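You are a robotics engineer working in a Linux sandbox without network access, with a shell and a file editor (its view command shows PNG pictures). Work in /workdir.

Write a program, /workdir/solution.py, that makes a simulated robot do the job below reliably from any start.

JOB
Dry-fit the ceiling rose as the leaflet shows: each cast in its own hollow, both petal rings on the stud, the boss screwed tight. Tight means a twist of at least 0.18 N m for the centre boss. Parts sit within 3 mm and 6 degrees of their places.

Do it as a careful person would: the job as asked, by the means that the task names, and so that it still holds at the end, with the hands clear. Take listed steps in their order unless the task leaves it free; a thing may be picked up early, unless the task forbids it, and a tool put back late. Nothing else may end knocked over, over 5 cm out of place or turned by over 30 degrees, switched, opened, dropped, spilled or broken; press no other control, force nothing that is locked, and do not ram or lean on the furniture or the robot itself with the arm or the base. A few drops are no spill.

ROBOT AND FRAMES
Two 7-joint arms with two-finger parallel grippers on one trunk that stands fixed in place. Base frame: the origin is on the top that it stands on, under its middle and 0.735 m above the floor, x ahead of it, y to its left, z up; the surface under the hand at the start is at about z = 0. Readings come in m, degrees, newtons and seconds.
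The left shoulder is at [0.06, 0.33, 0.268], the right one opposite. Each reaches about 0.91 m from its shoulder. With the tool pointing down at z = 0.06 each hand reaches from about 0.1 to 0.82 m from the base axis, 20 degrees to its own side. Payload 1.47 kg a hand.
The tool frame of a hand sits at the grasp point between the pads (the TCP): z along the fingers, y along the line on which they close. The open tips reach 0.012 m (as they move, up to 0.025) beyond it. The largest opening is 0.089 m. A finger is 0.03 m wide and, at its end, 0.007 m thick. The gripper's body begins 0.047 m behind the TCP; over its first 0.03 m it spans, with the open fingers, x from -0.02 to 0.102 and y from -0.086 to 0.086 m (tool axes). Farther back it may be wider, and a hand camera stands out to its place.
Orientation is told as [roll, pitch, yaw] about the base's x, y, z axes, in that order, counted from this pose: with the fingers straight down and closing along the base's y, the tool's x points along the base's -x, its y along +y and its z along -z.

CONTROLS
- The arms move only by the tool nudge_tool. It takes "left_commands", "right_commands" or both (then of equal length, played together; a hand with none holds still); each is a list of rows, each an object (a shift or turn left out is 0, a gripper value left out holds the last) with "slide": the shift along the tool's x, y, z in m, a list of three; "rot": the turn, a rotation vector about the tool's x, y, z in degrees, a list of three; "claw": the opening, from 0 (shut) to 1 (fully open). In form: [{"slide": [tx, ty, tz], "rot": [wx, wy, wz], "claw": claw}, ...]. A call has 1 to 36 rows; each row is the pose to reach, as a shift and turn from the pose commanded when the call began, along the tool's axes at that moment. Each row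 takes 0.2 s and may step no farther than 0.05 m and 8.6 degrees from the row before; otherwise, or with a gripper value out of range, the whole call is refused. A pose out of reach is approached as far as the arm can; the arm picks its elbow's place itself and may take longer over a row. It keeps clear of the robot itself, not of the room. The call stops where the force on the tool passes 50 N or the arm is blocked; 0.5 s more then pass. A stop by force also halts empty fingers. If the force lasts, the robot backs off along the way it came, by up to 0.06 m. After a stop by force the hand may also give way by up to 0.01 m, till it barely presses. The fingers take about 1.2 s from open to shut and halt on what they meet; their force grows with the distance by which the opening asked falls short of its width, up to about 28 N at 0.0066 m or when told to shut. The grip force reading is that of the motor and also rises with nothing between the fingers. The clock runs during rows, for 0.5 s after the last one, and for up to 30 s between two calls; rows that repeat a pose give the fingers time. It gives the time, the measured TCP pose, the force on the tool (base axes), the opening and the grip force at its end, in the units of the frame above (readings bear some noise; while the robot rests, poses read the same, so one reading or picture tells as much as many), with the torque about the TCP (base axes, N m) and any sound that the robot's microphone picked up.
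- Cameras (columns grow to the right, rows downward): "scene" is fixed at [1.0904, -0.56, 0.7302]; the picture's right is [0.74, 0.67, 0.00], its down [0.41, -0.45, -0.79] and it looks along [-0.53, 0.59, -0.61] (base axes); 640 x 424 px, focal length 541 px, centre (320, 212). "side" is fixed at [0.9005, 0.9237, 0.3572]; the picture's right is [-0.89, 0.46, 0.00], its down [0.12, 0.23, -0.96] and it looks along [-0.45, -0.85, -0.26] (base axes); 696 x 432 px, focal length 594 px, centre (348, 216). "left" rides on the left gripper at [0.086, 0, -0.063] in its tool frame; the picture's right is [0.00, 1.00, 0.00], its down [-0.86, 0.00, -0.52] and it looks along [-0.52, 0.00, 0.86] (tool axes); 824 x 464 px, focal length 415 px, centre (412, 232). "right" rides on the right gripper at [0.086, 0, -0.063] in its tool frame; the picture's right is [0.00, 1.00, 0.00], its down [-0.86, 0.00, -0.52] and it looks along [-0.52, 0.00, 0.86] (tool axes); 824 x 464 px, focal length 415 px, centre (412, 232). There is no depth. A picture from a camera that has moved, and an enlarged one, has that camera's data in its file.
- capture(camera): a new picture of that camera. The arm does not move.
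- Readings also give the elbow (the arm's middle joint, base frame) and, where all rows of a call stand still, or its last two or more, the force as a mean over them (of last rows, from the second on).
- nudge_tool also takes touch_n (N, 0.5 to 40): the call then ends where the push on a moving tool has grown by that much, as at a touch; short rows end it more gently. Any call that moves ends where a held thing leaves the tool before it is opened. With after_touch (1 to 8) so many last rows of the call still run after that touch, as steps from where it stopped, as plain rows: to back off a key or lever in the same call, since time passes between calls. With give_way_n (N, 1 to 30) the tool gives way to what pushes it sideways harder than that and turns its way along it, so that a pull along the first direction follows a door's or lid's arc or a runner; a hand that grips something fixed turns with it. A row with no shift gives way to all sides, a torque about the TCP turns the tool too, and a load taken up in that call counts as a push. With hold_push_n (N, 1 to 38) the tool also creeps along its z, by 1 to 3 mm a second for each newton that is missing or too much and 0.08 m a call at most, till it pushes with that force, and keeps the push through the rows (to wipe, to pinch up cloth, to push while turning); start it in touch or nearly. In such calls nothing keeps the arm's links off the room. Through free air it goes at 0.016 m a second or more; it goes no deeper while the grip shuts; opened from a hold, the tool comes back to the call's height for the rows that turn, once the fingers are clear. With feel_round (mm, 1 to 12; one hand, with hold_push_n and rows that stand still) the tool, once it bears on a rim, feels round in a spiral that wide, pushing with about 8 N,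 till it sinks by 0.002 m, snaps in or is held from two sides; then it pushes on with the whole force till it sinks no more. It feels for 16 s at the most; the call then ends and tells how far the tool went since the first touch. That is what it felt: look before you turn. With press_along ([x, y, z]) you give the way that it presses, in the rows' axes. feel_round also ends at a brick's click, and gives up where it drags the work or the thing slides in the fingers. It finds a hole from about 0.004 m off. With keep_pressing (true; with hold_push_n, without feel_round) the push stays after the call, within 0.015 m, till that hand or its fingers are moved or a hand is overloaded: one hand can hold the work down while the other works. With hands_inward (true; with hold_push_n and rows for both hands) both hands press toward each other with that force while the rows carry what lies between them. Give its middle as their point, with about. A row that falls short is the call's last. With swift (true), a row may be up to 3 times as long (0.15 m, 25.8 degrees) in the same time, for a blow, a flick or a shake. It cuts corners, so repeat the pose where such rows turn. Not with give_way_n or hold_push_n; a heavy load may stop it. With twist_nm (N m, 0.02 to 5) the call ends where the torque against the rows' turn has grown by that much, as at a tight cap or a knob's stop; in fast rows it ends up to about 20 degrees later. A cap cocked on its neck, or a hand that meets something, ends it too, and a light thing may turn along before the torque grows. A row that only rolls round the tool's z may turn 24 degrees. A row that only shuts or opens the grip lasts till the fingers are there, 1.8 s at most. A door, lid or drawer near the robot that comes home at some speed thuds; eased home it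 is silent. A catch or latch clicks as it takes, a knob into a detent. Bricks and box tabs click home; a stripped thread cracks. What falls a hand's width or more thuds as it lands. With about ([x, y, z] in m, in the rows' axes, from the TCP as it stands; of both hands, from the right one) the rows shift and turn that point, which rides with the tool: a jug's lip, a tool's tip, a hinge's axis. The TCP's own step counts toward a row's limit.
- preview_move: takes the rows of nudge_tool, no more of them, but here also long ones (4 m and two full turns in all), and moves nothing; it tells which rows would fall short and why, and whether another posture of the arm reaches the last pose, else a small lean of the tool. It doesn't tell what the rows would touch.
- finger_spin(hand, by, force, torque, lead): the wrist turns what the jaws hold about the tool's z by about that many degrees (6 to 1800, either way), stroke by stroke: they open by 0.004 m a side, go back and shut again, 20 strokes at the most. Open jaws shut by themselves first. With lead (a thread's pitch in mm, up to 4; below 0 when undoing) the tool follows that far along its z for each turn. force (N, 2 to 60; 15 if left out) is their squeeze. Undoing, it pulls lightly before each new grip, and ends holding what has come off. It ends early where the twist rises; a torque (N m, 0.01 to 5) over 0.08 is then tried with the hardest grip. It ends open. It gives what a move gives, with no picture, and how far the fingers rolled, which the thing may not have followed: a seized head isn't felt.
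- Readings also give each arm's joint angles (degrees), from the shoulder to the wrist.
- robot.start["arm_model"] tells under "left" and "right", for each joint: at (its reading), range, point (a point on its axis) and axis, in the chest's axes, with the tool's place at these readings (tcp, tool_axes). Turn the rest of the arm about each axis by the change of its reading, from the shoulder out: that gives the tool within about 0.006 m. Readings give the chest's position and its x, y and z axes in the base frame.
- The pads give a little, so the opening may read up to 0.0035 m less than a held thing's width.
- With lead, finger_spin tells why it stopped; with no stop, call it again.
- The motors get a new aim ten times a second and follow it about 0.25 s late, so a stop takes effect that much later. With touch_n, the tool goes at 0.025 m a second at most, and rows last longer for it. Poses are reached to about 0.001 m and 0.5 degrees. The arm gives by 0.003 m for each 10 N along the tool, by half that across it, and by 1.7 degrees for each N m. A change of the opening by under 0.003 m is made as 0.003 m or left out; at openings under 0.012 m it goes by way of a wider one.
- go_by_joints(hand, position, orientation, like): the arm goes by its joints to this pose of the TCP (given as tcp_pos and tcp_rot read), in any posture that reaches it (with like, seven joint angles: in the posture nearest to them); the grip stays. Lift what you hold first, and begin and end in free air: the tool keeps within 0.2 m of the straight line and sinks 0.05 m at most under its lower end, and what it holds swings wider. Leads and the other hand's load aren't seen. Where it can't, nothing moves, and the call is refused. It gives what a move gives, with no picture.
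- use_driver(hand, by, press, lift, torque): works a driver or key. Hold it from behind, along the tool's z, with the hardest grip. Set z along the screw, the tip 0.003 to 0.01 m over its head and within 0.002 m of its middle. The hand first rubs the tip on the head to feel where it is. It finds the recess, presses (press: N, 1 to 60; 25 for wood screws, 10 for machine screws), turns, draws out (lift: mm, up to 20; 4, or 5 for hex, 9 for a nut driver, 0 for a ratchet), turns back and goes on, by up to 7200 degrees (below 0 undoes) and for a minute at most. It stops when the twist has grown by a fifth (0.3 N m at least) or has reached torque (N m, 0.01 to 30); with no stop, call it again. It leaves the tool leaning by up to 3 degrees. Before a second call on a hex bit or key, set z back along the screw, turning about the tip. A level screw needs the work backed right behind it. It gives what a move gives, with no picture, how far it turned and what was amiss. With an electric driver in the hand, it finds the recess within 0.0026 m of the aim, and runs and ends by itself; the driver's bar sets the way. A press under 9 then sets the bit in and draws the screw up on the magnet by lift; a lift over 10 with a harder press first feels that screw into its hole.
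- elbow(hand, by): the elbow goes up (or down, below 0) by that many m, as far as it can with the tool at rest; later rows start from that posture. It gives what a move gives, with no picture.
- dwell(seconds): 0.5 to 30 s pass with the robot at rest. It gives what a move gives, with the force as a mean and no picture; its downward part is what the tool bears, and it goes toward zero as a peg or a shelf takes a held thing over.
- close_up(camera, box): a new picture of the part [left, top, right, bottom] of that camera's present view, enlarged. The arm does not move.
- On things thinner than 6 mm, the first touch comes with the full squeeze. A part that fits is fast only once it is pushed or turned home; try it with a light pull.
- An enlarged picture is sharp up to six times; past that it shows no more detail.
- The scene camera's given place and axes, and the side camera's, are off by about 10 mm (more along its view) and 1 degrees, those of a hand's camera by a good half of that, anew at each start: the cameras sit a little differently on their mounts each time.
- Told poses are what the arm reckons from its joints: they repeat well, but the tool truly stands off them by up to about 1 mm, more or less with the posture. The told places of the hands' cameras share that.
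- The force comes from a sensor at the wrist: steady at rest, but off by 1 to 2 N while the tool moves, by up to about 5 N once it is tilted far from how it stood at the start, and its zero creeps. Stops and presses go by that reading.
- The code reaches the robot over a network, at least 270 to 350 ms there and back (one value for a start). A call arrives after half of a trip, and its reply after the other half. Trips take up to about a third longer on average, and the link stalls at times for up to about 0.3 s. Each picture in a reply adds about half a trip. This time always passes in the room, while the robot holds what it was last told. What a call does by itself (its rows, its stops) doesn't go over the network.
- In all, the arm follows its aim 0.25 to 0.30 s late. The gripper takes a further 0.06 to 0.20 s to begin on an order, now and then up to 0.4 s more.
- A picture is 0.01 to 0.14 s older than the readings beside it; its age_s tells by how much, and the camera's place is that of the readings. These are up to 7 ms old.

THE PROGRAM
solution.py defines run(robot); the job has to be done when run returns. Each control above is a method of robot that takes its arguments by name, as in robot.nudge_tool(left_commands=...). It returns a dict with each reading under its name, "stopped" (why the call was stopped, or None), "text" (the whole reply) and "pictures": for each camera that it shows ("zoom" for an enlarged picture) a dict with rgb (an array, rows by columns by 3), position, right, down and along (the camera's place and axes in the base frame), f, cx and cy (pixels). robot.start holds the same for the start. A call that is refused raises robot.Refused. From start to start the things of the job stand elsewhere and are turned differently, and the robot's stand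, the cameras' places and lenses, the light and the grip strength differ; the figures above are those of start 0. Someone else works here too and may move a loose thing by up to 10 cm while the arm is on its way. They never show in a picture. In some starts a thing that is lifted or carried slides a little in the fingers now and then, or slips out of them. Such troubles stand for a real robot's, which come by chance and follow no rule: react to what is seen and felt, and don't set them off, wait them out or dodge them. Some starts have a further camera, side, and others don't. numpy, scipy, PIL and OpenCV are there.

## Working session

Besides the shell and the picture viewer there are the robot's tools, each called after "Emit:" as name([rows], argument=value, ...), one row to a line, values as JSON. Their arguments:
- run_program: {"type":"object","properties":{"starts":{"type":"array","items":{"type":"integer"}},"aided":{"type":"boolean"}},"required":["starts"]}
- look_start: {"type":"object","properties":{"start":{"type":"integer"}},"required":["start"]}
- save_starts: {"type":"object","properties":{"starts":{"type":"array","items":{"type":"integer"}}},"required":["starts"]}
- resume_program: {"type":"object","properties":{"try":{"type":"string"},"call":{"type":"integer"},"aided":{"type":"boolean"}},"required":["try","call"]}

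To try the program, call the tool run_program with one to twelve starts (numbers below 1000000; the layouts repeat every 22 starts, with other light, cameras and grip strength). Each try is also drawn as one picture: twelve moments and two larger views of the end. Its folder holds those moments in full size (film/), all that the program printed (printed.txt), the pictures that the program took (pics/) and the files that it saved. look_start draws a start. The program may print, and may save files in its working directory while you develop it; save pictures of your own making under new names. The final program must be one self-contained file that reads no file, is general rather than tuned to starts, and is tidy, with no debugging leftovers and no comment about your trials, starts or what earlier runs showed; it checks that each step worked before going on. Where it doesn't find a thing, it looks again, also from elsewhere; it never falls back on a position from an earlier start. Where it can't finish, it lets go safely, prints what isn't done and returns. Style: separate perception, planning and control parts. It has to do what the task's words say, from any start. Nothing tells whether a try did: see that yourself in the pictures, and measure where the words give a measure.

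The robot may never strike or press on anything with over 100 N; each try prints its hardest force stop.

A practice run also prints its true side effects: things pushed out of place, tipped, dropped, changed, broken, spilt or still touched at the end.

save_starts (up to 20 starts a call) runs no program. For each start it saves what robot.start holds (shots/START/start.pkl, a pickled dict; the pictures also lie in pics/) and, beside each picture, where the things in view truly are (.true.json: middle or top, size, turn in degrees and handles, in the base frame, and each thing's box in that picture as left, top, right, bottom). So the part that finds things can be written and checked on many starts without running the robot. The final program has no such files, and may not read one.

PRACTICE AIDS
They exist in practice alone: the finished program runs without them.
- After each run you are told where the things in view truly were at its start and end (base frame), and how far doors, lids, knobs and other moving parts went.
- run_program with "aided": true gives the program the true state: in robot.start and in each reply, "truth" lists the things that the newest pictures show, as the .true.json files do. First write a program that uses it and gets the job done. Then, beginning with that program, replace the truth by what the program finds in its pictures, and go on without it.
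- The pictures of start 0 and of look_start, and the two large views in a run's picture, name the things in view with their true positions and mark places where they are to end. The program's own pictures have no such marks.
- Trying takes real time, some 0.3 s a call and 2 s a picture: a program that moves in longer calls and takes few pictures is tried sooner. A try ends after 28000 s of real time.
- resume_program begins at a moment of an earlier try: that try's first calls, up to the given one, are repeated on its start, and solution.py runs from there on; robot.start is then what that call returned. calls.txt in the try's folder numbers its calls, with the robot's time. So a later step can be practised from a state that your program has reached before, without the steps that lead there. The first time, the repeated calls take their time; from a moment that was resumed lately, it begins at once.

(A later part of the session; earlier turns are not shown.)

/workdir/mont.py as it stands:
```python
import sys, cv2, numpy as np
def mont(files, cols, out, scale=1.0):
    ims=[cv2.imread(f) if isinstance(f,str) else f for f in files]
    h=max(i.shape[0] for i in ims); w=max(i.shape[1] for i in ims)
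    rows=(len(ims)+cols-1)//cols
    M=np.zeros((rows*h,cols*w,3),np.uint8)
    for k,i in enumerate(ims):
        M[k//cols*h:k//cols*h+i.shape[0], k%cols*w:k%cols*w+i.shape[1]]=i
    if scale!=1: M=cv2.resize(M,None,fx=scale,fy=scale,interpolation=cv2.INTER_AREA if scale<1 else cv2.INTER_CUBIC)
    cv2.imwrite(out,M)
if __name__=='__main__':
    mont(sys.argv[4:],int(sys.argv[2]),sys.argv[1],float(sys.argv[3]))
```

```bash
cd /workdir; cat src/e_parts.py src/f_kinematics.py
```

```text
# ======================================================================================
# Perception: the loose and the seated parts
# ======================================================================================

@dataclass
class Spot:
    """A white patch in a picture, and about where its middle lies."""
    view: View
    outline: np.ndarray
    pixel: np.ndarray
    place: np.ndarray
    sharpness: float

    def __post_init__(self):
        self.area = cv2.contourArea(self.outline)
        self.corner = self.outline.min(0) - 12
        self.mask = np.zeros((self.outline.max(0) + 12 - self.corner)[::-1], np.float32)
        cv2.fillPoly(self.mask, [self.outline - self.corner], 1)

    def holds(self, pixels):
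        where = (pixels - self.corner).reshape(-1, pixels.shape[-2], 2).astype(np.float32)
        return cv2.remap(self.mask, where, None, cv2.INTER_LINEAR).reshape(pixels.shape[:-1])

    def looks_like_plaster(self):
        around = cv2.dilate(self.mask, np.ones((21, 21))) - cv2.dilate(self.mask, np.ones((7, 7)))
        inside, outside = (self.view.colours(np.argwhere(mask)[None, ::1 + int(mask.sum()) // 500, ::-1] + self.corner)[0]
                           for mask in (self.mask, around))
        red, _, blue = np.median(inside, 0)
        return 0.55 * red < blue < 1.3 * red and np.median(inside.min(1)) > 1.15 * np.median(outside.min(1))


def behind_leaflet(bench, eye, point):
    return leaflet_distance(bench, np.linspace(point, eye, 80)).min() < 3 * MM


def white_spots(view, bench):
    """Whole patches of a part's size that are whiter than what is round them, at any brightness."""
    white = np.log(tinted(view.levels[0], None) + 12)
    slope = np.hypot(*np.gradient(cv2.GaussianBlur(white, (0, 0), 1)))
    spots = []
    for level in np.arange(3.7, 5.5, 0.12):
        for outline in cv2.findContours((white > level).astype(np.uint8), cv2.RETR_LIST, cv2.CHAIN_APPROX_NONE)[0]:
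            if len(outline) < 40 or cv2.contourArea(outline, oriented=True) > -100:
                continue
            moments, outline = cv2.moments(outline), outline[:, 0]
            pixel = np.array([moments["m10"], moments["m01"]]) / moments["m00"]
            place = view.on_level(pixel, bench.ground(view.on_level(pixel, PLATE_TOP)) + 12 * MM)
            area = moments["m00"] * (view.project(place)[1] / view.f) ** 2
            sharpness = np.percentile(slope[outline[:, 1], outline[:, 0]], 25)
            if 250e-6 < area < 5500e-6 and sharpness > 0.02 and view.frames(outline).all():
                spots.append(Spot(view, outline, pixel, place, sharpness))
    kept = []
    for spot in sorted(spots, key=lambda spot: -spot.sharpness * np.sqrt(spot.area)):
        if (not any(other.holds(spot.outline[::5]).max() + spot.holds(other.outline[::5]).max() for other in kept)
                and bench.over_mat(spot.place, 0.25) and spot.looks_like_plaster()
                and not behind_leaflet(bench, view.eye, spot.place)):
            kept.append(spot)
    return [spot for spot in kept if view.shows(view.on_level(spot.outline[::3], spot.place[2])).all()]


def shown_skin(shape, rotations, to_eye):
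    """The areas of a part's skin that face the eye, and how brightly they are lit from above."""
    normals = shape.skin_normals @ np.swapaxes(rotations, -1, -2)
    return (normals @ to_eye).clip(0), (0.15 + 1.4 * unit(normals)[..., 2]).clip(0, 1)


def overlap(spot, shape, poses):
    """How well a part in these poses accounts for a spot: its lit side in it, and nothing left over."""
    areas, light = shown_skin(shape, poses[..., :3, :3], -spot.view.rays(spot.pixel))
    pixels, depth = spot.view.project(apply(poses, shape.skin))
    inside = spot.holds(pixels) * areas
    filled = np.sum(inside * (spot.view.f / depth) ** 2, -1) / spot.area
    return np.sum(inside * light, -1) / np.sum(areas * light, -1) * np.minimum(filled, 1)


def resting_poses(spot, shape, bench):
    """Groups of poses in which a part would make this spot: seated, standing, tipped or fallen over."""
    def under_spot(rotations, ground):
        weights = np.prod(shown_skin(shape, rotations, -spot.view.rays(spot.pixel)), 0)
        bright = np.sum(shape.skin @ np.swapaxes(rotations, 1, 2) * weights[..., None], 1) / weights.sum(1)[:, None]
        heights = ground - shape.lowest(rotations) + bright[:, 2]
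        return make_pose(spot.view.on_level(np.tile(spot.pixel, (len(heights), 1)), heights) - bright, rotations)

    yaws = turn(EZ, np.arange(0, 360, 10))
    standing, ground = yaws[:1] if shape.is_round else yaws, bench.ground(spot.place)
    yield under_spot(standing, ground)
    for rolls in [[90], [160]] if shape.is_round else [[90, -90], [130, -130], [179]]:
        yield under_spot(np.vstack([yaws @ turn(EX, roll) for roll in rolls]), ground)
    local = apply(inverse(bench.mat), spot.place[None])[0, :2]
    for axis in np.flatnonzero(np.abs(np.abs(local) - MAT_SIZE / 2) < 0.7 * shape.radius):
        edge = np.cross(EZ, bench.mat[:3, axis] * np.sign(local[axis]))
        yield under_spot(np.vstack([turn(edge, tilt) @ standing for tilt in (10, 22, 34)]), 0)
    if bench.over_plate(spot.place, shape.radius):
        yield bench.plate @ SEATS[shape]
        yield under_spot(turn(EX, 2) @ standing, ground - HOLLOW_DEPTH / 2)


def attitude_gap(shape, poses, pose):
    """By how many degrees poses are turned from a pose; round parts may spin freely."""
    axes = [2] if shape.is_round else [0, 2]
    return np.max([angle_between(poses[..., :3, axis], pose[:3, axis]) for axis in axes], 0)


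def odds_of(pose):
    """Parts mostly stand level."""
    return np.interp(tilt_of(pose), [0, 0.5, 45, 60, 180], [1, 0.94, 0.94, 0.9, 0.85])


def plain_bottom(part, view):
    """1 unless the picture shows relief where the part's flat bottom would have to be."""
    if angle_between(part.pose[:3, 2], part.middle - view.eye) > 60:
        return 1
    bottom = part.shape.skin[part.shape.skin[:, 2] == 0]
    pairs = apply(part.pose, bottom[:, None] + at_height(circle(1.2 * MM, 4), 0))
    white = np.log(tinted(view.colours(view.project(pairs)[0]), None) + 12)
    return np.interp(np.median(np.ptp(white, axis=1)), [0.04, 0.1], [1, 0.6])


def turn_to_petals(part, view):
    """A round part's pose with its x axis along a petal."""
    shape, angles = part.shape, np.arange(0, 360, 2.5)
    rings = apply(part.pose, np.array([at_height(arc(radius, angles), z) for radius, z in shape.petal_rings]))
    white = np.log(tinted(view.colours(view.project(rings)[0]), None) + 12)
    wave = np.sum((white - white.mean()) * view.shows(rings) * np.exp(1j * shape.petals * np.radians(angles)))
    return part.pose @ make_pose(rotation=turn(EZ, np.degrees(np.angle(wave)) / shape.petals))


def witnesses(bench, views, place, count=3):
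    """The views that show a place best: from near, from above and from different sides."""
    ring = place + at_height(circle(0.02, 6), 0)
    views = [view for view in views if view.shows(ring).mean() > 0.6 and not behind_leaflet(bench, view.eye, place)]
    to_eye = np.reshape([view.eye - place for view in views], (-1, 3))
    merit = unit(to_eye)[:, 2] ** 2 * [view.f for view in views] / np.linalg.norm(to_eye, axis=1)
    chosen = []
    while len(chosen) < min(count, len(views)):
        chosen.append(merit.argmax())
        merit *= (0.1 + angle_between(to_eye, to_eye[chosen[-1]]) / 25).clip(0, 1)
        merit[chosen] = 0
    return [views[k] for k in chosen]


def propped(bench, part, others):
    """Whether a part that leans has something to lean on."""
    bottom = apply(part.pose, part.shape.points[part.shape.points[:, 2] == 0])
    under = bench.ground(bottom, 2 * MM)
    on_edge = np.any((under > bottom[:, 2].min() + 2 * MM) & (np.abs(bottom[:, 2] - under) < 3 * MM))
    touching = [other for other in others if box_distance(
        apply(inverse(part.pose) @ other.pose, other.shape.shell), part.shape.low, part.shape.high).min() < 2 * MM]
    return tilt_of(part.pose) > 60 or on_edge or touching or bench.over_plate(part.middle)


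def refit(bench, part, views):
    """The part as these views show it, near its pose so far. One that stands level stays so,
    and one that seemed to lean a little may turn out to be level."""
    shape, tilt = part.shape, tilt_of(part.pose)
    near = [other for other in bench.others(part) if other.pose[2, 3] > part.pose[2, 3] - 12 * MM
            and 0.01 < np.linalg.norm(other.middle - part.middle) < other.shape.radius + 0.05]
    levels = np.array([0, MAT_TOP, PLATE_TOP, PLATE_TOP + SEATS[shape][0, 2, 3]])
    level = levels[np.abs(levels - part.pose[2, 3]).argmin()]
    found = []
    for slide in shape.slides:
        if tilt < 12:
            fit = fit_shape(shape, levelled(part.pose @ slide, level), views, 4 * MM, (5, 5, 0.1, 0.1, 0.1, 10), in_front=near)
            found.append(Part(shape, levelled(fit.pose, level), fit.score))
        if tilt > 0.5:
            fit = fit_shape(shape, part.pose @ slide, views, 4 * MM, (5, 5, 1.5, 8, 8, 10), in_front=near)
            found.append(Part(shape, fit.pose, fit.score * (1 if propped(bench, Part(shape, fit.pose), near) else 0.7)))
    best = max(found, key=lambda option: option.score * odds_of(option.pose) ** 2)
    best.score *= plain_bottom(best, views[0])
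    best.sighting = views[0]
    if shape.petals and tilt_of(best.pose) < 45:
        best.pose = turn_to_petals(best, views[0])
    return best


def identify(spot, bench, views):
    """The part that a spot most likely is, or None."""
    guesses = []
    for shape in SEATS:
        for poses in resting_poses(spot, shape, bench):
            merit = overlap(spot, shape, poses) * odds_of(poses)
            for _ in range(4):
                guesses.append(Part(shape, poses[merit.argmax()], merit.max()))
                merit[attitude_gap(shape, poses, guesses[-1].pose) < 40] = 0
    guesses.sort(key=lambda guess: -guess.score)
    views = [spot.view] + [view for view in witnesses(bench, views, spot.place) if view is not spot.view][:2]
    found = [refit(replace(bench, parts=bench.seated()), guess, views) for guess in guesses[:10] if guess.score > max(0.4, 0.8 * guesses[0].score)]
    for part in found:
        part.score *= odds_of(part.pose) * np.sqrt(overlap(spot, part.shape, part.pose))
    return max(found, key=lambda part: part.score, default=None)


def share_explained(spot, part):
    """The share of a spot that a part covers."""
    areas, _ = shown_skin(part.shape, part.pose[:3, :3], -spot.view.rays(spot.pixel))
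    pixels, depth = spot.view.project(apply(part.pose, part.shape.skin))
    return np.sum(spot.holds(pixels) * areas * (spot.view.f / depth) ** 2) / spot.area


def seat_of(part, plate, tolerance):
    """The seat that a part is in, or None."""
    seats = plate @ SEATS[part.shape]
    misses = np.linalg.norm(seats[:, :3, 3] - part.pose[:3, 3], axis=1)
    k = int(misses.argmin())
    return k if misses[k] < tolerance and attitude_gap(part.shape, seats[k], part.pose) < 4 else None


def notice_parts(bench, views):
    """Add to the bench the parts that the views show and that it lacks, or has elsewhere."""
    spots = [spot for view in views for spot in white_spots(view, bench)]
    spots.sort(key=lambda spot: np.linalg.norm(spot.view.eye - spot.place) / unit(spot.view.eye - spot.place)[2] ** 2)
    for spot in spots:
        shares = {part: share_explained(spot, part) for part in bench.parts
                  if np.linalg.norm(part.middle - spot.place) < part.shape.radius + 0.1}
        rivals = [part for part, share in shares.items() if share > 0.15]
        explained = sum(shares.values()) > 0.7
        doubtful = any(part.score < 0.65 and part.sighting in views for part in rivals)
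        if any(part.seat is not None for part in rivals) or (explained and not doubtful):
            continue
        best = identify(spot, bench, views)
        if best and best.score > max([0.4] + [part.score if explained else 0.6 for part in rivals]):
            bench.parts = [part for part in bench.parts if part not in rivals] + [best]
            seat = seat_of(best, bench.plate, 3 * MM)
            best.seat = seat if seat in bench.free_seats(best.shape) else None


def sight_plate(bench, view, in_front=()):
    """The plate as a close view shows it, so that the camera's small errors drop out."""
    fit = fit_shape(PLATE, bench.plate, [view], 3 * MM, (3, 3, 1, 0.2, 0.2, 1),
                    in_front=[*in_front, *bench.loose()], riders=bench.seated())
    log('plate fit %.2f %.0f' % (fit.score, fit.count))
    return fit.pose if fit.score > 0.4 and fit.count > 15 else None


class InShade:
    """A part under the hand, whose shadow leaves open which side of an edge is the brighter."""
    tint = None

    def __init__(self, shape):
        self.shape, self.middle = shape, shape.middle

    def edges(self, pose, eye):
        edges = self.shape.edges(pose, eye)
        return replace(edges, contrast=0 * edges.contrast, trust=3 * edges.trust)


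def sight_held(held, view, slack=(1.5, 0.5, 0.15, 0.7, 0.7, 3)):
    """A part's pose in the tool's frame, near its pose so far."""
    fit = fit_shape(InShade(held.shape), view.tool @ held.pose, [view], 2 * MM, slack, view.tool[:3, :3])
    return Part(held.shape, inverse(view.tool) @ fit.pose, fit.score)


# ======================================================================================
# Planning: the arms' geometry
# ======================================================================================

SIDE = {"left": -1, "right": 1}
LINK_OFFSETS = np.array([[0, 0, 0], [0, 0, 0], [0, 0, 0.293], [0.0525, 0, 0], [-0.0775, 0, 0.3426],
                         [0, 0, 0], [-0.076, 0, 0.0969], [0, 0, 0.1498]])
JOINT_LOW = np.array([-170, -36, -170, 31, -170, -90, -168])  # leaning far back, the elbow might meet a wall
JOINT_HIGH = np.array([170, 112, 170, 176, 170, 172, 168])
TOOL_DOWN = np.diag([-1.0, 1, -1])

# Rods (link, one end, the other end, radius) that cover the right arm; the left mirrors it.
ARM_RODS = [
    (0, (0, -0.004, 0), (0, 0.03, 0), 0.058),
    (1, (0.018, 0.08, -0.015), (0.012, 0.08, 0.118), 0.045),
    (1, (-0.018, 0.08, -0.015), (-0.012, 0.08, 0.118), 0.045),
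    (1, (0, 0.035, 0.11), (0, 0, 0.11), 0.052),
    (1, (0, 0, 0.15), (0, 0, 0.19), 0.050),
    (2, (0, 0.01, -0.07), (0.015, 0.025, -0.02), 0.048),
    (2, (0.0525, 0.022, 0), (0.0525, -0.02, 0), 0.050),
    (3, (0, -0.066, 0), (-0.0775, -0.066, 0.09), 0.048),
    (3, (-0.0775, 0, 0.09), (-0.0775, 0, 0.20), 0.048),
    (4, (0, -0.03, -0.11), (0, -0.06, -0.07), 0.042),
    (4, (0, -0.06, -0.04), (0, -0.06, 0), 0.046),
    (5, (0, 0, 0), (-0.076, 0, 0), 0.050),
    (5, (-0.076, 0, 0.04), (-0.076, 0, 0.10), 0.048),
]


def rod_points(start, end, spacing=0.04):
    return np.linspace(start, end, 2 + int(np.linalg.norm(np.subtract(end, start)) / spacing))


ARM_BALLS = np.array([(*centre, radius, link) for link, start, end, radius in ARM_RODS
                      for centre in rod_points(start, end)])


def shoulder(hand):
    return np.array([0.06, -0.33 * SIDE[hand], 0.268])


def arm_frames(hand, joints):
    """The tool's pose, and the origin, axes and joint axis of each link, for stacks of joints."""
    origin = np.broadcast_to(shoulder(hand), joints.shape[:-1] + (3,))
    rotation = np.broadcast_to(np.eye(3), joints.shape[:-1] + (3, 3))
    origins, rotations, axes = [], [], []
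    for k in range(7):
        axis = EY if k % 2 else EZ * SIDE[hand]
        origin = origin + rotation @ LINK_OFFSETS[k]
        rotation = rotation @ turn(axis, joints[..., k])
        origins.append(origin)
        rotations.append(rotation)
        axes.append(rotation @ axis)
    tool = make_pose(origin + rotation @ LINK_OFFSETS[7], rotation @ np.diag([-1.0, -1, 1]))
    return tool, np.stack(origins, -2), np.stack(rotations, -3), np.stack(axes, -2)


def tool_pose(hand, joints):
    return arm_frames(hand, joints)[0]


def arm_balls(hand, joints):
    """Centres of the balls that cover the arm."""
    _, origins, rotations, _ = arm_frames(hand, joints)
    link, centres = ARM_BALLS[:, 4].astype(int), ARM_BALLS[:, :3] * (1, SIDE[hand], 1)
    return origins[..., link, :] + (rotations[..., link, :, :] @ centres[..., None])[..., 0]


def solve_joints(hand, poses, swivel=0, near=None):
    """Joints for a stack of tool poses, elbow up, and which of them are within the limits.
    The third joint is held at the swivel, or where the joints to start from have it."""
    side = SIDE[hand]
    to_wrist = poses[:, :3, 3] - 0.2467 * poses[:, :3, 2] - shoulder(hand)
    if near is None:
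        heading = np.degrees(np.arctan2(to_wrist[:, 1], to_wrist[:, 0]))
        facing = np.degrees(np.arctan2(poses[:, 1, 0] + poses[:, 0, 1], poses[:, 0, 0] - poses[:, 1, 1]))
        joints = np.tile([0.0, 20, swivel, 90, 0, 70, 0], (len(poses), 1))
        joints[:, 0], joints[:, 6] = side * heading - swivel, side * (heading - facing)
    else:
        joints = np.array(np.broadcast_to(near, (len(poses), 7)))
    busy = np.flatnonzero(np.linalg.norm(to_wrist, axis=1) < 0.73)
    solved = np.zeros(len(poses), bool)
    for _ in range(40):
        if not len(busy):
            break
        tool, origins, _, axes = arm_frames(hand, joints[busy])
        error = np.c_[poses[busy, :3, 3] - tool[:, :3, 3],
                      0.3 * rotation_vector(poses[busy, :3, :3] @ np.swapaxes(tool[:, :3, :3], 1, 2))]
        slope = np.concatenate([np.cross(axes, tool[:, None, :3, 3] - origins), 0.3 * axes], -1)
        slope[:, 2] = 0
        step = (slope @ np.linalg.solve(np.swapaxes(slope, 1, 2) @ slope + 1e-4 * np.eye(6), error[..., None]))[..., 0]
        joints[busy] += np.degrees(step) * np.minimum(1, 0.5 / (np.abs(step).max(1, keepdims=True) + 1e-9))
        joints[busy, 3] = joints[busy, 3].clip(27, 180)
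        solved[busy] = np.abs(error).max(1) < 1e-4
        busy = busy[~solved[busy]]
    if near is None:
        joints[:, ::2] = (joints[:, ::2] + 180) % 360 - 180
    return joints, solved & np.all((joints > JOINT_LOW) & (joints < JOINT_HIGH), 1)
```

```bash
cd /workdir; cat src/g_paths.py
```

```text
# ======================================================================================
# Planning: clearance, paths and places to look from
# ======================================================================================

HAND_BOXES = np.array([[(-0.030, -0.052, -0.150), (0.030, 0.052, -0.045)],    # body
                       [(0.072, -0.018, -0.092), (0.109, 0.018, -0.051)],     # camera
                       [(0.030, -0.010, -0.150), (0.090, 0.010, -0.090)],     # its stick
                       [(-0.057, -0.020, -0.117), (-0.030, 0.020, -0.073)]])  # plug
HAND_BALLS = np.array([(0, 0.025, -0.12, 0.045), (0, -0.025, -0.12, 0.045), (0, 0.05, -0.06, 0.04),
                       (0, -0.05, -0.06, 0.04), (0, 0.035, 0, 0.03), (0, -0.035, 0, 0.03),
                       (0.092, 0, -0.072, 0.025), (0.06, 0, -0.12, 0.025), (-0.03, 0, -0.095, 0.03)])
TRUNK_BALLS = np.array([(*centre, radius) for start, end, radius in (
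    ((0, 0, 0.02), (0, 0, 0.08), 0.05), ((0.03, 0, 0.09), (-0.06, 0, 0.09), 0.035),
    ((-0.04, 0, 0.1), (-0.14, 0, 0.7), 0.025),
    ((0.06, 0.33, 0.02), (0.06, 0.33, 0.2), 0.065), ((0.06, -0.33, 0.02), (0.06, -0.33, 0.2), 0.065),
) for centre in rod_points(start, end, 0.05)])
STUD_POINTS = np.vstack([at_height(circle(3 * MM, 4), z) for z in np.linspace(0, STUD_HEIGHT, 7)])


def other_hand(hand):
    return HANDS[1 - HANDS.index(hand)]


def hand_boxes(opening):
    return np.vstack([finger_boxes(opening), HAND_BOXES])


def leaflet_distance(bench, points):
    """From the board, and from the stand behind it."""
    local = apply(inverse(bench.leaflet), points)
    length, half = LEAFLET_SIZE[0] / 2, LEAFLET_SIZE[1] / 2
    board = box_distance(apply(inverse(LEAFLET_ON_FOOT), local), (-length, -half, -0.006), (length, half, 0))
    return np.minimum(board, box_distance(local, (-0.17, -half, 0), (-0.06, half, 0.1)))


def ball_gap(centres, radii, others):
    """The least gap between each of a stack of ball sets and a set of other balls."""
    squared = np.sum(centres ** 2, -1)[..., None] + np.sum(others[:, :3] ** 2, 1) - 2 * centres @ others[:, :3].T
    return (np.sqrt(squared.clip(0)) - others[:, 3] - radii[:, None]).min((-1, -2))


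def body_balls(hand, joints):
    """Centres and radii of the balls that cover an arm and its hand."""
    centres = np.concatenate([arm_balls(hand, joints), apply(tool_pose(hand, joints), HAND_BALLS[:, :3])], -2)
    return centres, np.r_[ARM_BALLS[:, 3], HAND_BALLS[:, 3]]


def clutter(bench, parts):
    """Points on the stud and on these parts."""
    return np.vstack([apply(bench.plate, STUD_POINTS)] + [apply(part.pose, part.shape.shell) for part in parts])


def box_gap(tools, boxes, points, limit):
    """For each tool pose, the least distance of points from its boxes, up to a limit."""
    gaps = np.full(len(tools), limit)
    if len(points):
        low, high = boxes[:, 0].min(0) - limit, boxes[:, 1].max(0) + limit
        for batch in np.array_split(np.arange(len(tools)), 1 + len(tools) * len(points) // 400000):
            local = apply(inverse(tools[batch]), points)
            rows, columns = np.nonzero(np.all((local > low) & (local < high), -1))
            near = box_distance(local[rows, columns][:, None], boxes[:, 0], boxes[:, 1]).min(1, initial=limit)
            np.minimum.at(gaps, batch[rows], near)
    return gaps


def ground_gap(bench, tools, points):
    """For each tool pose, the least height over the ground of points that ride with the tool."""
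    places = apply(tools, points)
    return (places[..., 2] - bench.ground(places, 3 * MM)).min(-1)


def hand_gaps(bench, tools, opening, parts, limit=0.02):
    """For each tool pose, the hand's gaps to the ground, and to the parts and the leaflet."""
    boxes = hand_boxes(opening)
    corners = np.vstack([box_corners(*box) for box in boxes])
    rim = apply(bench.leaflet @ LEAFLET_ON_FOOT, LEAFLET.points)
    from_leaflet = np.minimum(leaflet_distance(bench, apply(tools, corners)).min(1),
                              box_gap(tools, boxes, rim, limit + bench.doubt)) - bench.doubt
    from_parts = box_gap(tools, boxes, clutter(bench, parts), limit)
    return ground_gap(bench, tools, corners), np.minimum(from_parts, from_leaflet)


def travel(start, end):
    """About how long a move between postures takes, in degrees of the slowest joint."""
    return (np.abs(end - start) * [1, 1, 1, 1, 0.6, 0.6, 0.4]).max(-1)


class Reach:
    """Where one arm can go from its present joints while the other one stands still."""

    def __init__(self, bench, hand, joints, other_joints):
        self.bench, self.hand, self.joints = bench, hand, joints
        self.other = np.c_[body_balls(other_hand(hand), other_joints)]
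        self.margin = 4 * MM + bench.doubt
        self.turning_range = self._turning_range()

    def _turning_range(self):
        """How far the first joint turns either way before the shoulder's hub meets the leaflet."""
        angles = np.arange(-168.0, 169, 2)
        hub = (ARM_BALLS[:, 4] == 1) & (ARM_BALLS[:, 2] < 0)
        centres = arm_balls(self.hand, np.outer(angles, np.eye(7)[0]))[:, hub]
        gaps = (leaflet_distance(self.bench, centres) - ARM_BALLS[hub, 3]).min(1)
        stretch = np.cumsum(gaps < 2 * MM)
        clear = np.flatnonzero(gaps >= 2 * MM)
        own = angles[stretch == stretch[clear[np.abs(angles[clear] - self.joints[0]).argmin()]]]
        return own[0], own[-1]

    def arm_room(self, joints):
        """For a stack of postures, the room left over from the margins that the arm keeps."""
        centres, radii = body_balls(self.hand, joints)
        link = np.r_[ARM_BALLS[:, 4], [6] * len(HAND_BALLS)]
        arm, upper, outer, wrist = (link > 0) & (link < 6), link == 1, link >= 3, link >= 5
        # With the upper arm upright the robot holds its first joint only loosely.
        sway = 2 + 14 * np.exp(-np.abs(joints[:, 1]) / 7)
        swayed = [(centres[:, upper] - shoulder(self.hand)) @ turn(EZ, way * sway) + shoulder(self.hand) for way in (-1, 1)]
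        leaflet = leaflet_distance(self.bench, np.hstack([centres[:, arm], *swayed]))
        itself = np.linalg.norm(centres[:, wrist, None] - centres[:, None, link <= 1], axis=-1)
        return np.min([
            (leaflet - np.r_[radii[arm], radii[upper], radii[upper]]).min(1) - self.margin,
            (centres[:, arm, 2] - radii[arm] - self.bench.ground(centres[:, arm], 0.05)).min(1) - 0.042,
            ball_gap(centres[:, outer], radii[outer], TRUNK_BALLS) - 0.01,
            ball_gap(centres, radii, self.other) - 0.04,
            (itself - radii[wrist, None] - radii[link <= 1]).min((1, 2)) - 0.02], 0)

    def postures(self, tools, swivels=(0, -15, -30, -50, 20, -75, 45, 75)):
        """For a stack of tool poses, the joints with the least swivel that leave room,
        and for which of the poses there are any."""
        joints, found = np.zeros((len(tools), 7)), np.zeros(len(tools), bool)
        todo = np.arange(len(tools))
        for swivel in swivels:
            if not len(todo):
                break
            solution, solved = solve_joints(self.hand, tools[todo], swivel)
            clear = solved & (solution[:, 0] > self.turning_range[0]) & (solution[:, 0] < self.turning_range[1])
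            if clear.any():
                clear[clear] = self.arm_room(solution[clear]) >= 0
            joints[todo[clear]], found[todo[clear]] = solution[clear], True
            todo = todo[~clear & (solved | (swivel != 0))]
        return joints, found

    def parked(self):
        """A posture high up at the arm's own side."""
        headings = SIDE[self.hand] * np.array([-25, -15, -40, -5, 10])
        places = shoulder(self.hand) + at_height(arc(0.33, headings), 0.17)
        joints, found = self.postures(make_pose(places, turn(EZ, headings + 180) @ TOOL_DOWN))
        return joints[found][0] if found.any() else self.joints

    def viewpoints(self, targets, distances, leans):
        """Postures, and camera poses, from which the hand's camera looks at one of the targets.
        A lean is the camera's from the vertical; at 31 degrees the fingers point straight down."""
        choices = itertools.product(targets, distances, leans, range(0, 360, 20))
        target, distance, lean, yaw = map(np.array, zip(*choices))
        axes = turn(EZ, yaw) @ turn(EY, 31.17 - lean) @ TOOL_DOWN @ CAMERA_IN_TOOL[:3, :3]
        cameras = make_pose(target - distance[:, None] * axes[:, :, 2], axes)
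        tools = cameras @ inverse(CAMERA_IN_TOOL)
        joints, found = self.postures(tools, (0, -30, -60, 30))
        if found.any():
            found[found] = np.min(hand_gaps(self.bench, tools[found], FULL_OPENING, self.bench.parts, 0.04), 0) > 0.03
        return joints[found], cameras[found]


class Router:
    """Finds an arm's way through free air, as postures to pass straight between."""

    def __init__(self, reach, opening, load=None):
        """A load is a part whose pose is given in the tool's frame."""
        self.reach, self.hand, self.opening, self.load = reach, reach.hand, opening, load

    def room(self, joints):
        """Room to spare for the arm, for the hand and for its load, in each posture."""
        bench, tools = self.reach.bench, tool_pose(self.hand, joints)
        margin = 0.012 if self.load else 0.025
        rooms = [self.reach.arm_room(joints),
                 np.min(hand_gaps(bench, tools, self.opening, bench.parts, 0.03), 0) - margin]
        if self.load:
            shell = apply(self.load.pose, self.load.shape.shell)
            box = np.array([[self.load.shape.low, self.load.shape.high]])
            rooms.append(np.min([ground_gap(bench, tools, shell),
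                                 box_gap(tools @ self.load.pose, box, clutter(bench, bench.parts), 0.03),
                                 leaflet_distance(bench, apply(tools, shell)).min(1) - bench.doubt], 0) - margin)
        return np.stack(rooms, 1)

    def passable(self, start, end):
        """Whether a straight move in the joints is clear, and of a kind that the robot accepts."""
        joints = np.linspace(start, end, 4 + int(np.abs(end - start) @ [0.6, 0.6, 0.3, 0.4, 0.2, 0.3, 0.15]))
        places = tool_pose(self.hand, joints)[:, :3, 3]
        if places[:, 2].min() < places[[0, -1], 2].min() - 0.04:
            return False
        if np.linalg.norm(places - np.linspace(places[0], places[-1], len(places)), axis=1).max() > 0.17:
            return False
        room = self.room(joints)
        return np.all(room >= np.minimum(room[[0, -1]].min(0), 0) - 1.5 * MM)

    def waypoints(self, start, goal, wide):
        """Postures between and above the two ends; for a wide search also scattered ones."""
        shares = np.linspace(0, 1, 5)
        between = start + (goal - start) * shares[:, None]
        tools = tool_pose(self.hand, between)
        tools[:, 2, 3] = np.interp(shares, [0, 1], tools[[0, -1], 2, 3])
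        points = []
        for rise in (0, 0.015, 0.035, 0.07, 0.14, 0.24, 0.34):
            joints, solved = solve_joints(self.hand, shifted(tools, rise * EZ), near=between)
            points += [joints[solved], between[~solved] + np.array([0, -1, 0, 0.3, 0, 0.5, 0]) * 130 * rise]
        points = np.vstack(points)
        if wide:
            scatter = np.random.default_rng(0).normal(size=(8, *points.shape)) * [15, 10, 15, 15, 15, 15, 50]
            points = np.vstack([points, *(points + scatter)])
        points = points[np.all((points > JOINT_LOW) & (points < JOINT_HIGH), 1)]
        return points[self.room(points).min(1) >= 0] if len(points) else points

    def route(self, goal, barred=()):
        """The postures on the way to the goal, or None. A load is kept low, so that it can't
        fall far. Barred are pairs of postures between which the robot would not go."""
        start = self.reach.joints
        for wide in (False, True):
            nodes = np.vstack([start, goal, self.waypoints(start, goal, wide)])
            heights = tool_pose(self.hand, nodes)[:, 2, 3]
            costs = (20 + travel(nodes[:, None], nodes)) * (1 + (8 if self.load else 0.3) * np.add.outer(heights, heights))
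            for ends in barred:
                costs[np.ix_(*(np.abs(nodes - end).max(1) < 8 for end in ends))] = 0
            cleared = set()
            for _ in range(400):
                before = dijkstra(costs, indices=0, return_predecessors=True)[1]
                if before[1] < 0:
                    break
                path = [1]
                while path[0]:
                    path.insert(0, before[path[0]])
                for leg in zip(path, path[1:]):
                    if leg not in cleared and not self.passable(*nodes[list(leg)]):
                        costs[leg] = 0
                        break
                    cleared.add(leg)
                else:
                    return nodes[path[1:]]
        return None


def in_sight(bench, cameras, points):
    """For each pose of a hand's camera, which points it shows well with the fingers open."""
    local = apply(inverse(cameras), points)
    across, down = np.abs(local[..., 0]) / local[..., 2], local[..., 1] / local[..., 2]
    seen = (local[..., 2] > 0) & (across < 0.88) & (np.abs(down) < 0.48) & ((down < 0.12) | (across < 0.33))
    to_eye = cameras[:, None, :3, 3] - points
    seen &= (angle_between(to_eye, EZ) < 48) & (np.linalg.norm(to_eye, axis=-1) < 0.52)
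    for share in np.linspace(0.1, 0.9, 9):
        seen &= leaflet_distance(bench, points + share * to_eye) > 0.02
    return seen


def plate_views(reach, earlier):
    """Postures that show the whole plate; first those turned farthest from the earlier views."""
    joints, cameras = reach.viewpoints([reach.bench.plate[:3, 3]], [0.34], [-10, 10, 31])
    merit = -0.1 * travel(reach.joints, joints) - 0.2 * np.abs(joints[:, 2])
    if earlier and len(joints):
        turns = [np.linalg.norm(rotation_vector(cameras[:, :3, :3] @ view.told[:3, :3].T), axis=1) for view in earlier]
        merit += np.degrees(np.min(turns, 0)).clip(0, 95)
    return joints[np.argsort(-merit)]


def leaflet_views(reach):
    """Postures from which the camera faces the leaflet, the squarest first."""
    board = reach.bench.leaflet @ LEAFLET_ON_FOOT
    joints, cameras = reach.viewpoints([board[:3, 3] + 0.03 * EZ], [0.40, 0.46], [31, 45])
    return joints[np.argsort(angle_between(-cameras[:, :3, 2], board[:3, 2]) + 0.1 * travel(reach.joints, joints))]


def spot_views(reach, place, earlier):
    """Postures that show a place from near, first those that add most to the earlier views."""
    joints, cameras = reach.viewpoints([place], [0.26, 0.33], [-20, 0, 15, 31])
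    to_eye = cameras[:, :3, 3] - place
    merit = -0.1 * travel(reach.joints, joints) - 0.2 * np.abs(joints[:, 2]) - 100 * np.linalg.norm(to_eye, axis=1)
    for view in earlier:
        merit += angle_between(to_eye, view.eye - place).clip(0, 40)
    order = np.argsort(-merit)
    return joints[order[in_sight(reach.bench, cameras[order], place[None])[:, 0]]]


def survey_points(bench, border):
    """Where loose parts may lie: on the mat and within a border round it."""
    x, y = (np.linspace(-half, half, int(half / 0.02)) for half in MAT_SIZE / 2 + border)
    points = apply(bench.mat, np.array(list(itertools.product(x, y, [0.01]))))
    return points[leaflet_distance(bench, points) > 0.03]


def plan_survey(reaches, points, cameras_so_far=()):
    """Hands and postures that show each point from two places, besides the cameras so far."""
    targets = points[::max(1, len(points) // 30)]
    options = [reach.viewpoints(targets, [0.33], [-20, 0, 20]) for reach in reaches]
    hands = [reach.hand for reach, (joints, _) in zip(reaches, options) for _ in joints]
    joints, cameras = (np.vstack(column) for column in zip(*options))
    cameras = np.vstack([cameras, np.reshape(cameras_so_far, (-1, 4, 4))])
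    seen, to_eye = in_sight(reaches[0].bench, cameras, points), unit(cameras[:, None, :3, 3] - points)
    worth = seen * to_eye[..., 2] ** 2
    wanted, chosen = np.full(len(points), 2.0), []

    def take(k):
        wanted[seen[k]] -= 1
        worth[:, seen[k]] *= angle_between(to_eye[:, seen[k]], to_eye[k, seen[k]]) > 18

    for k in range(len(joints), len(cameras)):
        take(k)
    while len(joints) and len(chosen) < 12:
        gains = (worth[:len(joints)] @ wanted.clip(0)) * (1 - np.abs(joints) @ [0, 0, 0.002, 0, 0, 0, 0.0007])
        if gains.max() < 0.4 + 0.006 * len(points):
            break
        chosen.append(gains.argmax())
        take(chosen[-1])
    order = [reach.hand for reach in reaches]
    return sorted(((hands[k], joints[k]) for k in chosen), key=lambda look: (order.index(look[0]), look[1][6]))
```

```bash
cd /workdir; cat src/h_grasps.py; cat dev/lib.py; ls runs; cat lg
```

```text
# ======================================================================================
# Planning: how to hold a part, and where to take it
# ======================================================================================

APPROACH = 0.07       # the hand comes in, and leaves, so far along its fingers
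LIFT = 0.035          # a part is raised so far, and hovers so far over where it goes
RELEASE_SPARE = 8 * MM


def backed(tools, distance):
    return tools @ make_pose(-distance * EZ)


def tool_tilt(tools):
    return angle_between(tools[..., :3, 2], -EZ)


def entry_depth(shape):
    """How far a part goes down from where it enters its hollow, or meets the stud, to its seat."""
    return HOLLOW_DEPTH if len(SEATS[shape]) > 1 else STUD_HEIGHT - SEATS[shape][0, 2, 3]


def hover_height(shape):
    return max(LIFT, entry_depth(shape) + 15 * MM)


@dataclass
class Grips:
    """Ways to hold a part: the tool's poses in the part's frame, the widths there, and their costs."""
    poses: np.ndarray
    widths: np.ndarray
    costs: np.ndarray

    def __getitem__(self, k):
        return Grips(self.poses[k], self.widths[k], self.costs[k])


@functools.cache
def all_grips(shape):
    """The pads lie on the part's walls along a grip line. The hand may be pitched about that line, set
    aside along the pads, and take more or less of the wall than the part's seat just leaves free."""
    free = shape.wall - 2 * MM - (HOLLOW_DEPTH if len(SEATS[shape]) > 1 else 0.2 * (shape.wall - 6 * MM))
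    lines = shape.grip_lines or [(np.zeros(3), way, 2 * shape.high[0]) for way in range(0, 180, 15)]
    pitches = [0, *np.outer([10, 20, *range(30, 180, 15)], [1, -1]).ravel()]
    wall = np.arange(0.25 * MM, shape.wall, 0.5 * MM) - shape.wall + free / 2
    rows = []
    for pitch, aside, more in itertools.product(pitches, np.array([0, 11, -11]) * MM, np.array([0, -1, -2, 3.5]) * MM):
        pitched = turn(EY, pitch) @ TOOL_DOWN
        on_pad = (np.abs(aside + wall * pitched[2, 0]) < 15 * MM) & (wall * pitched[2, 2] < free / 2 + more)
        if on_pad.sum() * 0.5 * MM < 4 * MM or (abs(pitch) > 40 and more < 0):
            continue
        for (point, way, width), flip in itertools.product(lines, (-90, 90)):
            rotation = turn(EZ, way + flip) @ pitched
            place = point + (shape.wall - free / 2) * EZ + rotation @ (-aside, 0, free / 2 + more - fingertip(width))
            cost = 40 * abs(aside) + max(50 * more, -200 * more) + 12 * abs(point[1]) + (width > 3 * shape.high[1])
            rows.append((make_pose(place, rotation), width, cost))
    grips = Grips(*map(np.array, zip(*rows)))
    return grips[box_gap(grips.poses, HAND_BOXES, shape.shell, 0.01) >= 0.01]


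def lowest_of_hand(tools, widths):
    corners = np.array([[box_corners(*box) for box in hand_boxes(width)] for width in np.unique(widths)])
    own = corners.reshape(len(corners), -1, 3)[np.unique(widths, return_inverse=True)[1]]
    return apply(tools, own)[..., 2].min(-1)


def hand_costs(bench, tools, widths, spare, parts, least=1.4 * MM):
    """The cost of coming close to things on the way in and as the fingers move; infinite at a touch."""
    costs = np.zeros(len(tools))
    for width, (back, gape) in itertools.product(
            np.unique(widths), [(0, 0), (0, spare), (0.015, spare), (0.04, spare), (APPROACH, spare)]):
        k = np.flatnonzero((widths == width) & np.isfinite(costs))
        if len(k):
            ground, things = hand_gaps(bench, backed(tools[k], back), min(width + gape, FULL_OPENING), parts, 8 * MM)
            touch = np.minimum(ground, things) < least
            costs[k] = np.where(touch, np.inf, np.maximum(costs[k], (8 * MM - things) / (4 * MM)))
    return costs


def arm_costs(reach, tools, costs, rise):
    """Add the cost of the arm's posture. Also give its joints when backed off, and when raised."""
    costs, (drawn_back, raised) = np.array(costs), np.zeros((2, len(tools), 7))
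    k = np.flatnonzero(np.isfinite(costs))
    joints, found = reach.postures(tools[k])
    costs[k], k, joints = np.where(found, costs[k], np.inf), k[found], joints[found]
    if len(k):
        for store, poses in ((drawn_back, backed(tools[k], APPROACH)), (raised, shifted(tools[k], rise * EZ))):
            store[k], solved = solve_joints(reach.hand, poses, near=joints)
            costs[k[~solved | (reach.arm_room(store[k]) < -MM)]] = np.inf
        cramped = (12 - np.minimum(joints - JOINT_LOW, JOINT_HIGH - joints).min(1)).clip(0) / 10
        costs[k] += np.abs(joints[:, 2]) / 80 + cramped + (20 - np.abs(joints[:, 5])).clip(0) / 10
    return costs, drawn_back, raised


@dataclass
class Pick:
    """A grip, the opening to come in with and the posture to come in from. With a skew the
    fingers come down askew on the part, and turn it into the grip as they close."""
    hand: str
    grip: np.ndarray
    width: float
    opening: float
    joints: np.ndarray
    skew: float = 0

    def tool(self, part):
        return part.pose @ flat_pose(0, 0, 0, self.skew) @ self.grip


@dataclass
class Drop:
    """Where a part is let go, in which seat if any, and the posture that holds it above there."""
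    pose: np.ndarray
    seat: int
    joints: np.ndarray


class Transfers:
    """Plans how an arm takes a part to a seat, or else to a better place on the mat."""

    def __init__(self, bench, reaches, failed=()):
        """Failed are the tool's poses in grips that have not worked."""
        self.bench, self.reaches, self.failed = bench, reaches, failed

    def picks(self, reach, part, grips, skew=0):
        """The grips by which the arm can take the part, cheapest first, and the picks for them."""
        tools, others = part.pose @ flat_pose(0, 0, 0, skew) @ grips.poses, self.bench.others(part)
        usable = (tool_tilt(tools) < 62) & (np.abs(grips.poses[:, 1, 3] * skew) < 0.6)
        grips, tools = grips[usable], tools[usable]
        spares = np.full(len(tools), (16 + abs(skew)) * MM)
        costs = hand_costs(self.bench, tools, grips.widths, (16 + abs(skew)) * MM, others)
        tight = np.flatnonzero((costs > 0.7) & (skew == 0))
        narrow = hand_costs(self.bench, tools[tight], grips.widths[tight], 8 * MM, others) + 0.7
        spares[tight[narrow < costs[tight]]], costs[tight] = 8 * MM, np.minimum(narrow, costs[tight])
        costs += grips.costs + tool_tilt(tools) / 30
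        for failed in self.failed:
            costs += 2 * close_poses(tools, failed, 0.02, 12)
        costs, joints, _ = arm_costs(reach, tools, costs, LIFT)
        costs += travel(reach.joints, joints) / 400
        costs -= close_poses(backed(tools, APPROACH), tool_pose(reach.hand, reach.joints), 0.01, 7)
        openings = np.minimum(grips.widths + spares, FULL_OPENING)
        order = np.argsort(costs)[:np.isfinite(costs).sum()]
        return (replace(grips, costs=costs)[order],
                [Pick(reach.hand, grips.poses[k], grips.widths[k], openings[k], joints[k], skew) for k in order])

    def seatings(self, reach, shape, grips, others, start_joints, least=1.4 * MM):
        """The cheapest way to a free seat, as cost, number of the grip and drop."""
        box = np.array([[shape.low, shape.high]])
        loose = [apply(other.pose, other.shape.shell) for other in others if other.seat is None]
        turns = flat_pose(0, 0, 0, np.linspace(0, 360, shape.likenesses, endpoint=False))
        goals = [(seat, self.bench.seat_pose(shape, seat) @ turned) for seat in self.bench.free_seats(shape) for turned in turns]
        seats, poses = map(np.array, zip(*goals))
        blocked = box_gap(poses, box, np.vstack([np.zeros((0, 3)), *loose]), MM) < 0
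        k, goal = (index.ravel() for index in np.indices((len(grips.costs), len(goals))))
        tools = poses[goal] @ grips.poses[k]
        near = [other for other in others if self.bench.over_plate(other.middle, 0.15)]
        costs = hand_costs(self.bench, tools, grips.widths[k], RELEASE_SPARE, near, least) + np.where(blocked[goal], np.inf, 0)
        costs, _, joints = arm_costs(reach, tools, costs + grips.costs[k] + tool_tilt(tools) / 15, hover_height(shape))
        costs += travel(start_joints[k], joints) / 200
        best = costs.argmin()
        return costs[best], k[best], Drop(poses[goal[best]], seats[goal[best]], joints[best])

    def to_seat(self, part):
        """The best pick and drop that seat the part at one go, or None."""
        grips = all_grips(part.shape)
        pitch = tool_tilt(grips.poses)
        floor = lowest_of_hand(grips.poses, grips.widths)
        plain = (pitch < 1) & (np.abs(floor - floor[0]) < 0.1 * MM)
        pitched = (pitch > 1) & (pitch < (31 if len(SEATS[part.shape]) > 1 else 21) * (part.shape is not BOSS))
        best = (np.inf, None)
        for tier in (plain, pitched & (floor > floor[0] - 0.55 * MM)):
            for reach in self.reaches if best[0] > 2 and tier.any() else ():
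                options, picks = self.picks(reach, part, grips[tier])
                if picks:
                    starts = np.array([pick.joints for pick in picks])
                    cost, k, drop = self.seatings(reach, part.shape, options[:60], self.bench.others(part), starts)
                    if cost < best[0]:
                        best = cost, (picks[k], drop)
        return best[1]

    def free_places(self, shape, others):
        """Level poses on the mat with room round them."""
        x, y = (np.linspace(-half, half, int(half / 0.02)) for half in MAT_SIZE / 2 - 0.035)
        poses = self.bench.mat @ flat_pose(*map(np.ravel, np.meshgrid(x, y, 0, np.arange(0, 360, 30))))
        corners = apply(poses, box_corners(shape.low, shape.high)[::2])
        poses = poses[self.bench.over_mat(corners, -0.015).all(1)]
        rim = apply(self.bench.plate, PLATE_RIM.points)
        points = np.vstack([rim - 0.01 * EZ, clutter(self.bench, others)])
        gaps = box_gap(poses, np.array([[shape.low, shape.high]]), points, 0.025)
        return poses[(gaps >= 0.025) & ~self.bench.over_plate(poses[:, :3, 3])]

    def rests(self, reach, part, grips, others):
        """Ways to set the part down, cheap ones first, as the grip's number, the drop and the part at rest.
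        Let go with a slight lean it settles on its bottom; failing that, a fallen part is laid on its side."""
        shape, options = part.shape, []
        for lean in [0, 15, -15, 30, -30] + [90, -90] * bool(tilt_of(part.pose) > 60):
            rotations = Rotation.from_rotvec(grips.poses[:, :3, 1] * np.radians(lean)).as_matrix()
            tools = make_pose(rotation=rotations) @ grips.poses
            heights = np.maximum(-shape.lowest(rotations), 2 * MM - lowest_of_hand(tools, grips.widths))
            sideways = abs(lean) == 90
            fall = heights + (shape.lowest(rotations) if sideways else rotations[:, 2] @ shape.middle - shape.middle[2])
            costs = grips.costs + fall / (3 * MM) + tool_tilt(tools) / 30 + 20 * sideways
            options += [(costs[k], k, make_pose(heights[k] * EZ, rotations[k]), sideways)
                        for k in np.flatnonzero((fall < 12 * MM) & (tool_tilt(tools) < 62))]
        places = self.free_places(shape, others)
        detour = np.linalg.norm(places[:, None, :3, 3] - [self.bench.plate[:3, 3], part.middle], axis=-1) @ [4, 2]
        options.sort(key=lambda option: option[0])
        for _, k, attitude, sideways in options[:8] + [option for option in options[8:] if option[3]][:4]:
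            tools = places @ attitude @ grips.poses[k]
            costs = hand_costs(self.bench, tools, np.full(len(tools), grips.widths[k]), RELEASE_SPARE, others)
            costs, _, joints = arm_costs(reach, tools, costs + detour, LIFT)
            costs += np.linalg.norm(rotation_vector(places[:, :3, :3] @ attitude[:3, :3] @ part.pose[:3, :3].T), axis=1) / 6
            for _ in range(4):
                n = costs.argmin()
                if np.isfinite(costs[n]):
                    drop = Drop(places[n] @ attitude, None, joints[n])
                    yield k, drop, Part(shape, drop.pose if sideways else places[n])
                    costs[close_poses(places, places[n], 0.1, 70)] = np.inf

    def to_mat(self, part):
        """A pick and a drop that bring the part to where it can be seated from, or a step nearer to that."""
        others = self.bench.others(part)
        for skew in [0] + [20, -20, 35, -35, 50, -50] * (part.shape is BORDER):
            options = [(reach, *self.picks(reach, part, all_grips(part.shape), skew)) for reach in self.reaches]
            for reach, grips, picks in sorted(options, key=lambda option: option[1].costs.min(initial=np.inf)):
                for k, drop, at_rest in self.rests(reach, part, grips, others) if picks else ():
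                    afterwards = Transfers(replace(self.bench, parts=[*others, at_rest]), self.reaches)
                    if tilt_of(at_rest.pose) > 45 or afterwards.to_seat(at_rest):
                        return picks[k], drop
        return None
import sys, glob, pickle, time, json
sys.path.insert(0,'/workdir'); sys.path.insert(0,'/workdir/dev')
for _f in sorted(glob.glob('/workdir/src/[a-z]_*.py')): exec(compile(open(_f).read(),_f,'exec'))
from mont import mont
np.set_printoptions(precision=4,suppress=True,linewidth=170)
def start(s): return pickle.load(open(f'/workdir/shots/{s}/start.pkl','rb'))
def canvas(v,g=0.7): return np.ascontiguousarray((255*(v.levels[0][...,::-1].clip(0,255)/255.)**g).astype('u1'))
def draw(im,v,shape,pose,col=None,k=1,off=(0,0),r=1):
    e=shape.edges(pose,v.eye); P=apply(pose,e.points); uv=v.project(P)[0]; ok=v.shows(P)
    for u,c,t in zip(uv[ok],e.contrast[ok],e.trust[ok]):
        cc=col or ((0,255,0) if abs(c)>.3 and t==1 else (0,255,255) if abs(c)>.3 else (255,0,255))
        cv2.circle(im,tuple(np.round(((u-off+.5)*k-.5)*16).astype(int)),int(r*16),cc,-1,cv2.LINE_AA,4)
    return im
def crop(v,shape,pose,size=300,half=None,dr=True):
    c,d=v.project(apply(pose,shape.middle[None])); c=c[0]; h=(half or shape.radius*1.25)*v.f/d[0]
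    k=size/2/h; off=c-h
    M=np.array([[k,0,(-off[0]+.5)*k-.5],[0,k,(-off[1]+.5)*k-.5]])
    im=cv2.warpAffine(canvas(v),M,(size,size),flags=cv2.INTER_CUBIC)
    return draw(im,v,shape,pose,k=k,off=off,r=0.8) if dr else im
def label(im,t,y=14): cv2.putText(im,t,(3,y),0,0.45,(0,255,255),1,cv2.LINE_AA); return im
BYNAME={s.name:s for s in SEATS}
def load(run):
    d=pickle.load(open(glob.glob(f'/workdir/runs/{run}*/dump.pkl')[0],'rb')); b=d['bench']
    d['B']=Bench(b['plate'],b['mat'],b['leaflet'],0.003,[Part(BYNAME[n],p,sc,se) for n,p,sc,se in b['parts']]); return d
def getview(d,k):
    s=d['shots'][k]; p=dict(s['picture']); p['rgb']=cv2.imdecode(p['png'],1)
    v=View(p,d['mount'].get(s.get('cam'),np.eye(4)),s['tool'],s['opening']); v.id=k; return v
def survey_run(s): return '010_start11/' if s==11 else (f'011_start{s}/' if 1<=s<=10 else f'012_start{s}/')
def loads(s):
    d=pickle.load(open(f'/workdir/runs/{survey_run(s)}dump.pkl','rb')); b=d['bench']
    d['B']=Bench(b['plate'],b['mat'],b['leaflet'],0.003,[]); d['views']=[getview(d,k) for k in d['survey']]; return d
def truth(s):
    out={}
    for f in sorted(glob.glob(f'/workdir/shots/{s}/pics/*.true.json')):
        for t in json.load(open(f))['things']: out[(t['name'],tuple(t['centre']))]=t
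    return list(out.values())
def true_middle(p):
    return apply(p.pose,p.shape.middle[None])[0]
def compare(parts,T):
    rows=[]; used=set()
    for t in T:
        c=np.array(t['centre']); k=min(range(len(parts)),key=lambda k:np.linalg.norm(parts[k].middle-c)); p=parts[k]; e=(p.middle-c)*1000
        if np.linalg.norm(e)>15: rows.append(f"MISSING {t['name']} {c} tilt {t['tilt']}"); continue
        used.add(k); dy=0 if p.shape.is_round else (yaw_of(p.pose)-t['yaw']+180)%360-180; dt=tilt_of(p.pose)-t['tilt']
        if not t['name'].startswith(p.shape.name) or np.abs(e).max()>2.5 or abs(dy)>4 or abs(dt)>5 or p.score<.6:
            rows.append(f"{t['name']} {c} tilt {t['tilt']} -> {p.shape.name} sc {p.score:.2f} e {np.round(e,1)} dyaw {dy:.0f} dtilt {dt:.0f}")
    rows.append(' | '.join(f"{p.shape.name[:5]} {np.round(p.middle,3)} t{tilt_of(p.pose):.0f} sc {p.score:.2f}" for k,p in sorted(enumerate(parts),key=lambda x:x[1].shape.name) if k not in used))
    return rows
def loadp(s):
    d=loads(s); m,ps=pickle.load(open(f'/workdir/view/parts{s}.pkl','rb')); d['B'].mat=m; d['B'].parts=[Part(BYNAME[n],p,sc) for n,p,sc in ps]; return d
def nearest(B,xy): return min(B.parts,key=lambda p:np.linalg.norm(p.middle[:2]-xy))
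def log(*a): print('  ',*a)
def tw(a,b): return np.round(twist_between(a,b,a[:3,3])*[1e3,1e3,1e3,57.3,57.3,57.3],1)
def bench_at(run,k):
    C=pickle.load(open(glob.glob(f'/workdir/runs/{run}*/checks.pkl')[0],'rb')); c=C[k]
    return Bench(c['plate'],c['mat'],c['leaflet'],0.003,[Part(BYNAME[n],p,sc,se) for n,p,sc,se in c['parts']])
003_start0
004_start0
005_start0
006_start0
007_start0
008_start0
009_start0
010_start0
010_start11
011_start1
011_start10
011_start2
011_start3
011_start4
011_start5
011_start6
011_start7
011_start8
011_start9
012_start0
012_start12
012_start13
012_start14
012_start15
012_start16
012_start17
012_start18
012_start19
012_start20
012_start21
013_start14
014_start14
015_start14
016_start14
017_start14
018_start14
#!/bin/bash
grep -v '   #' runs/$1*/log.txt | grep -v "${2:-XXXX}" | cut -c1-200
```

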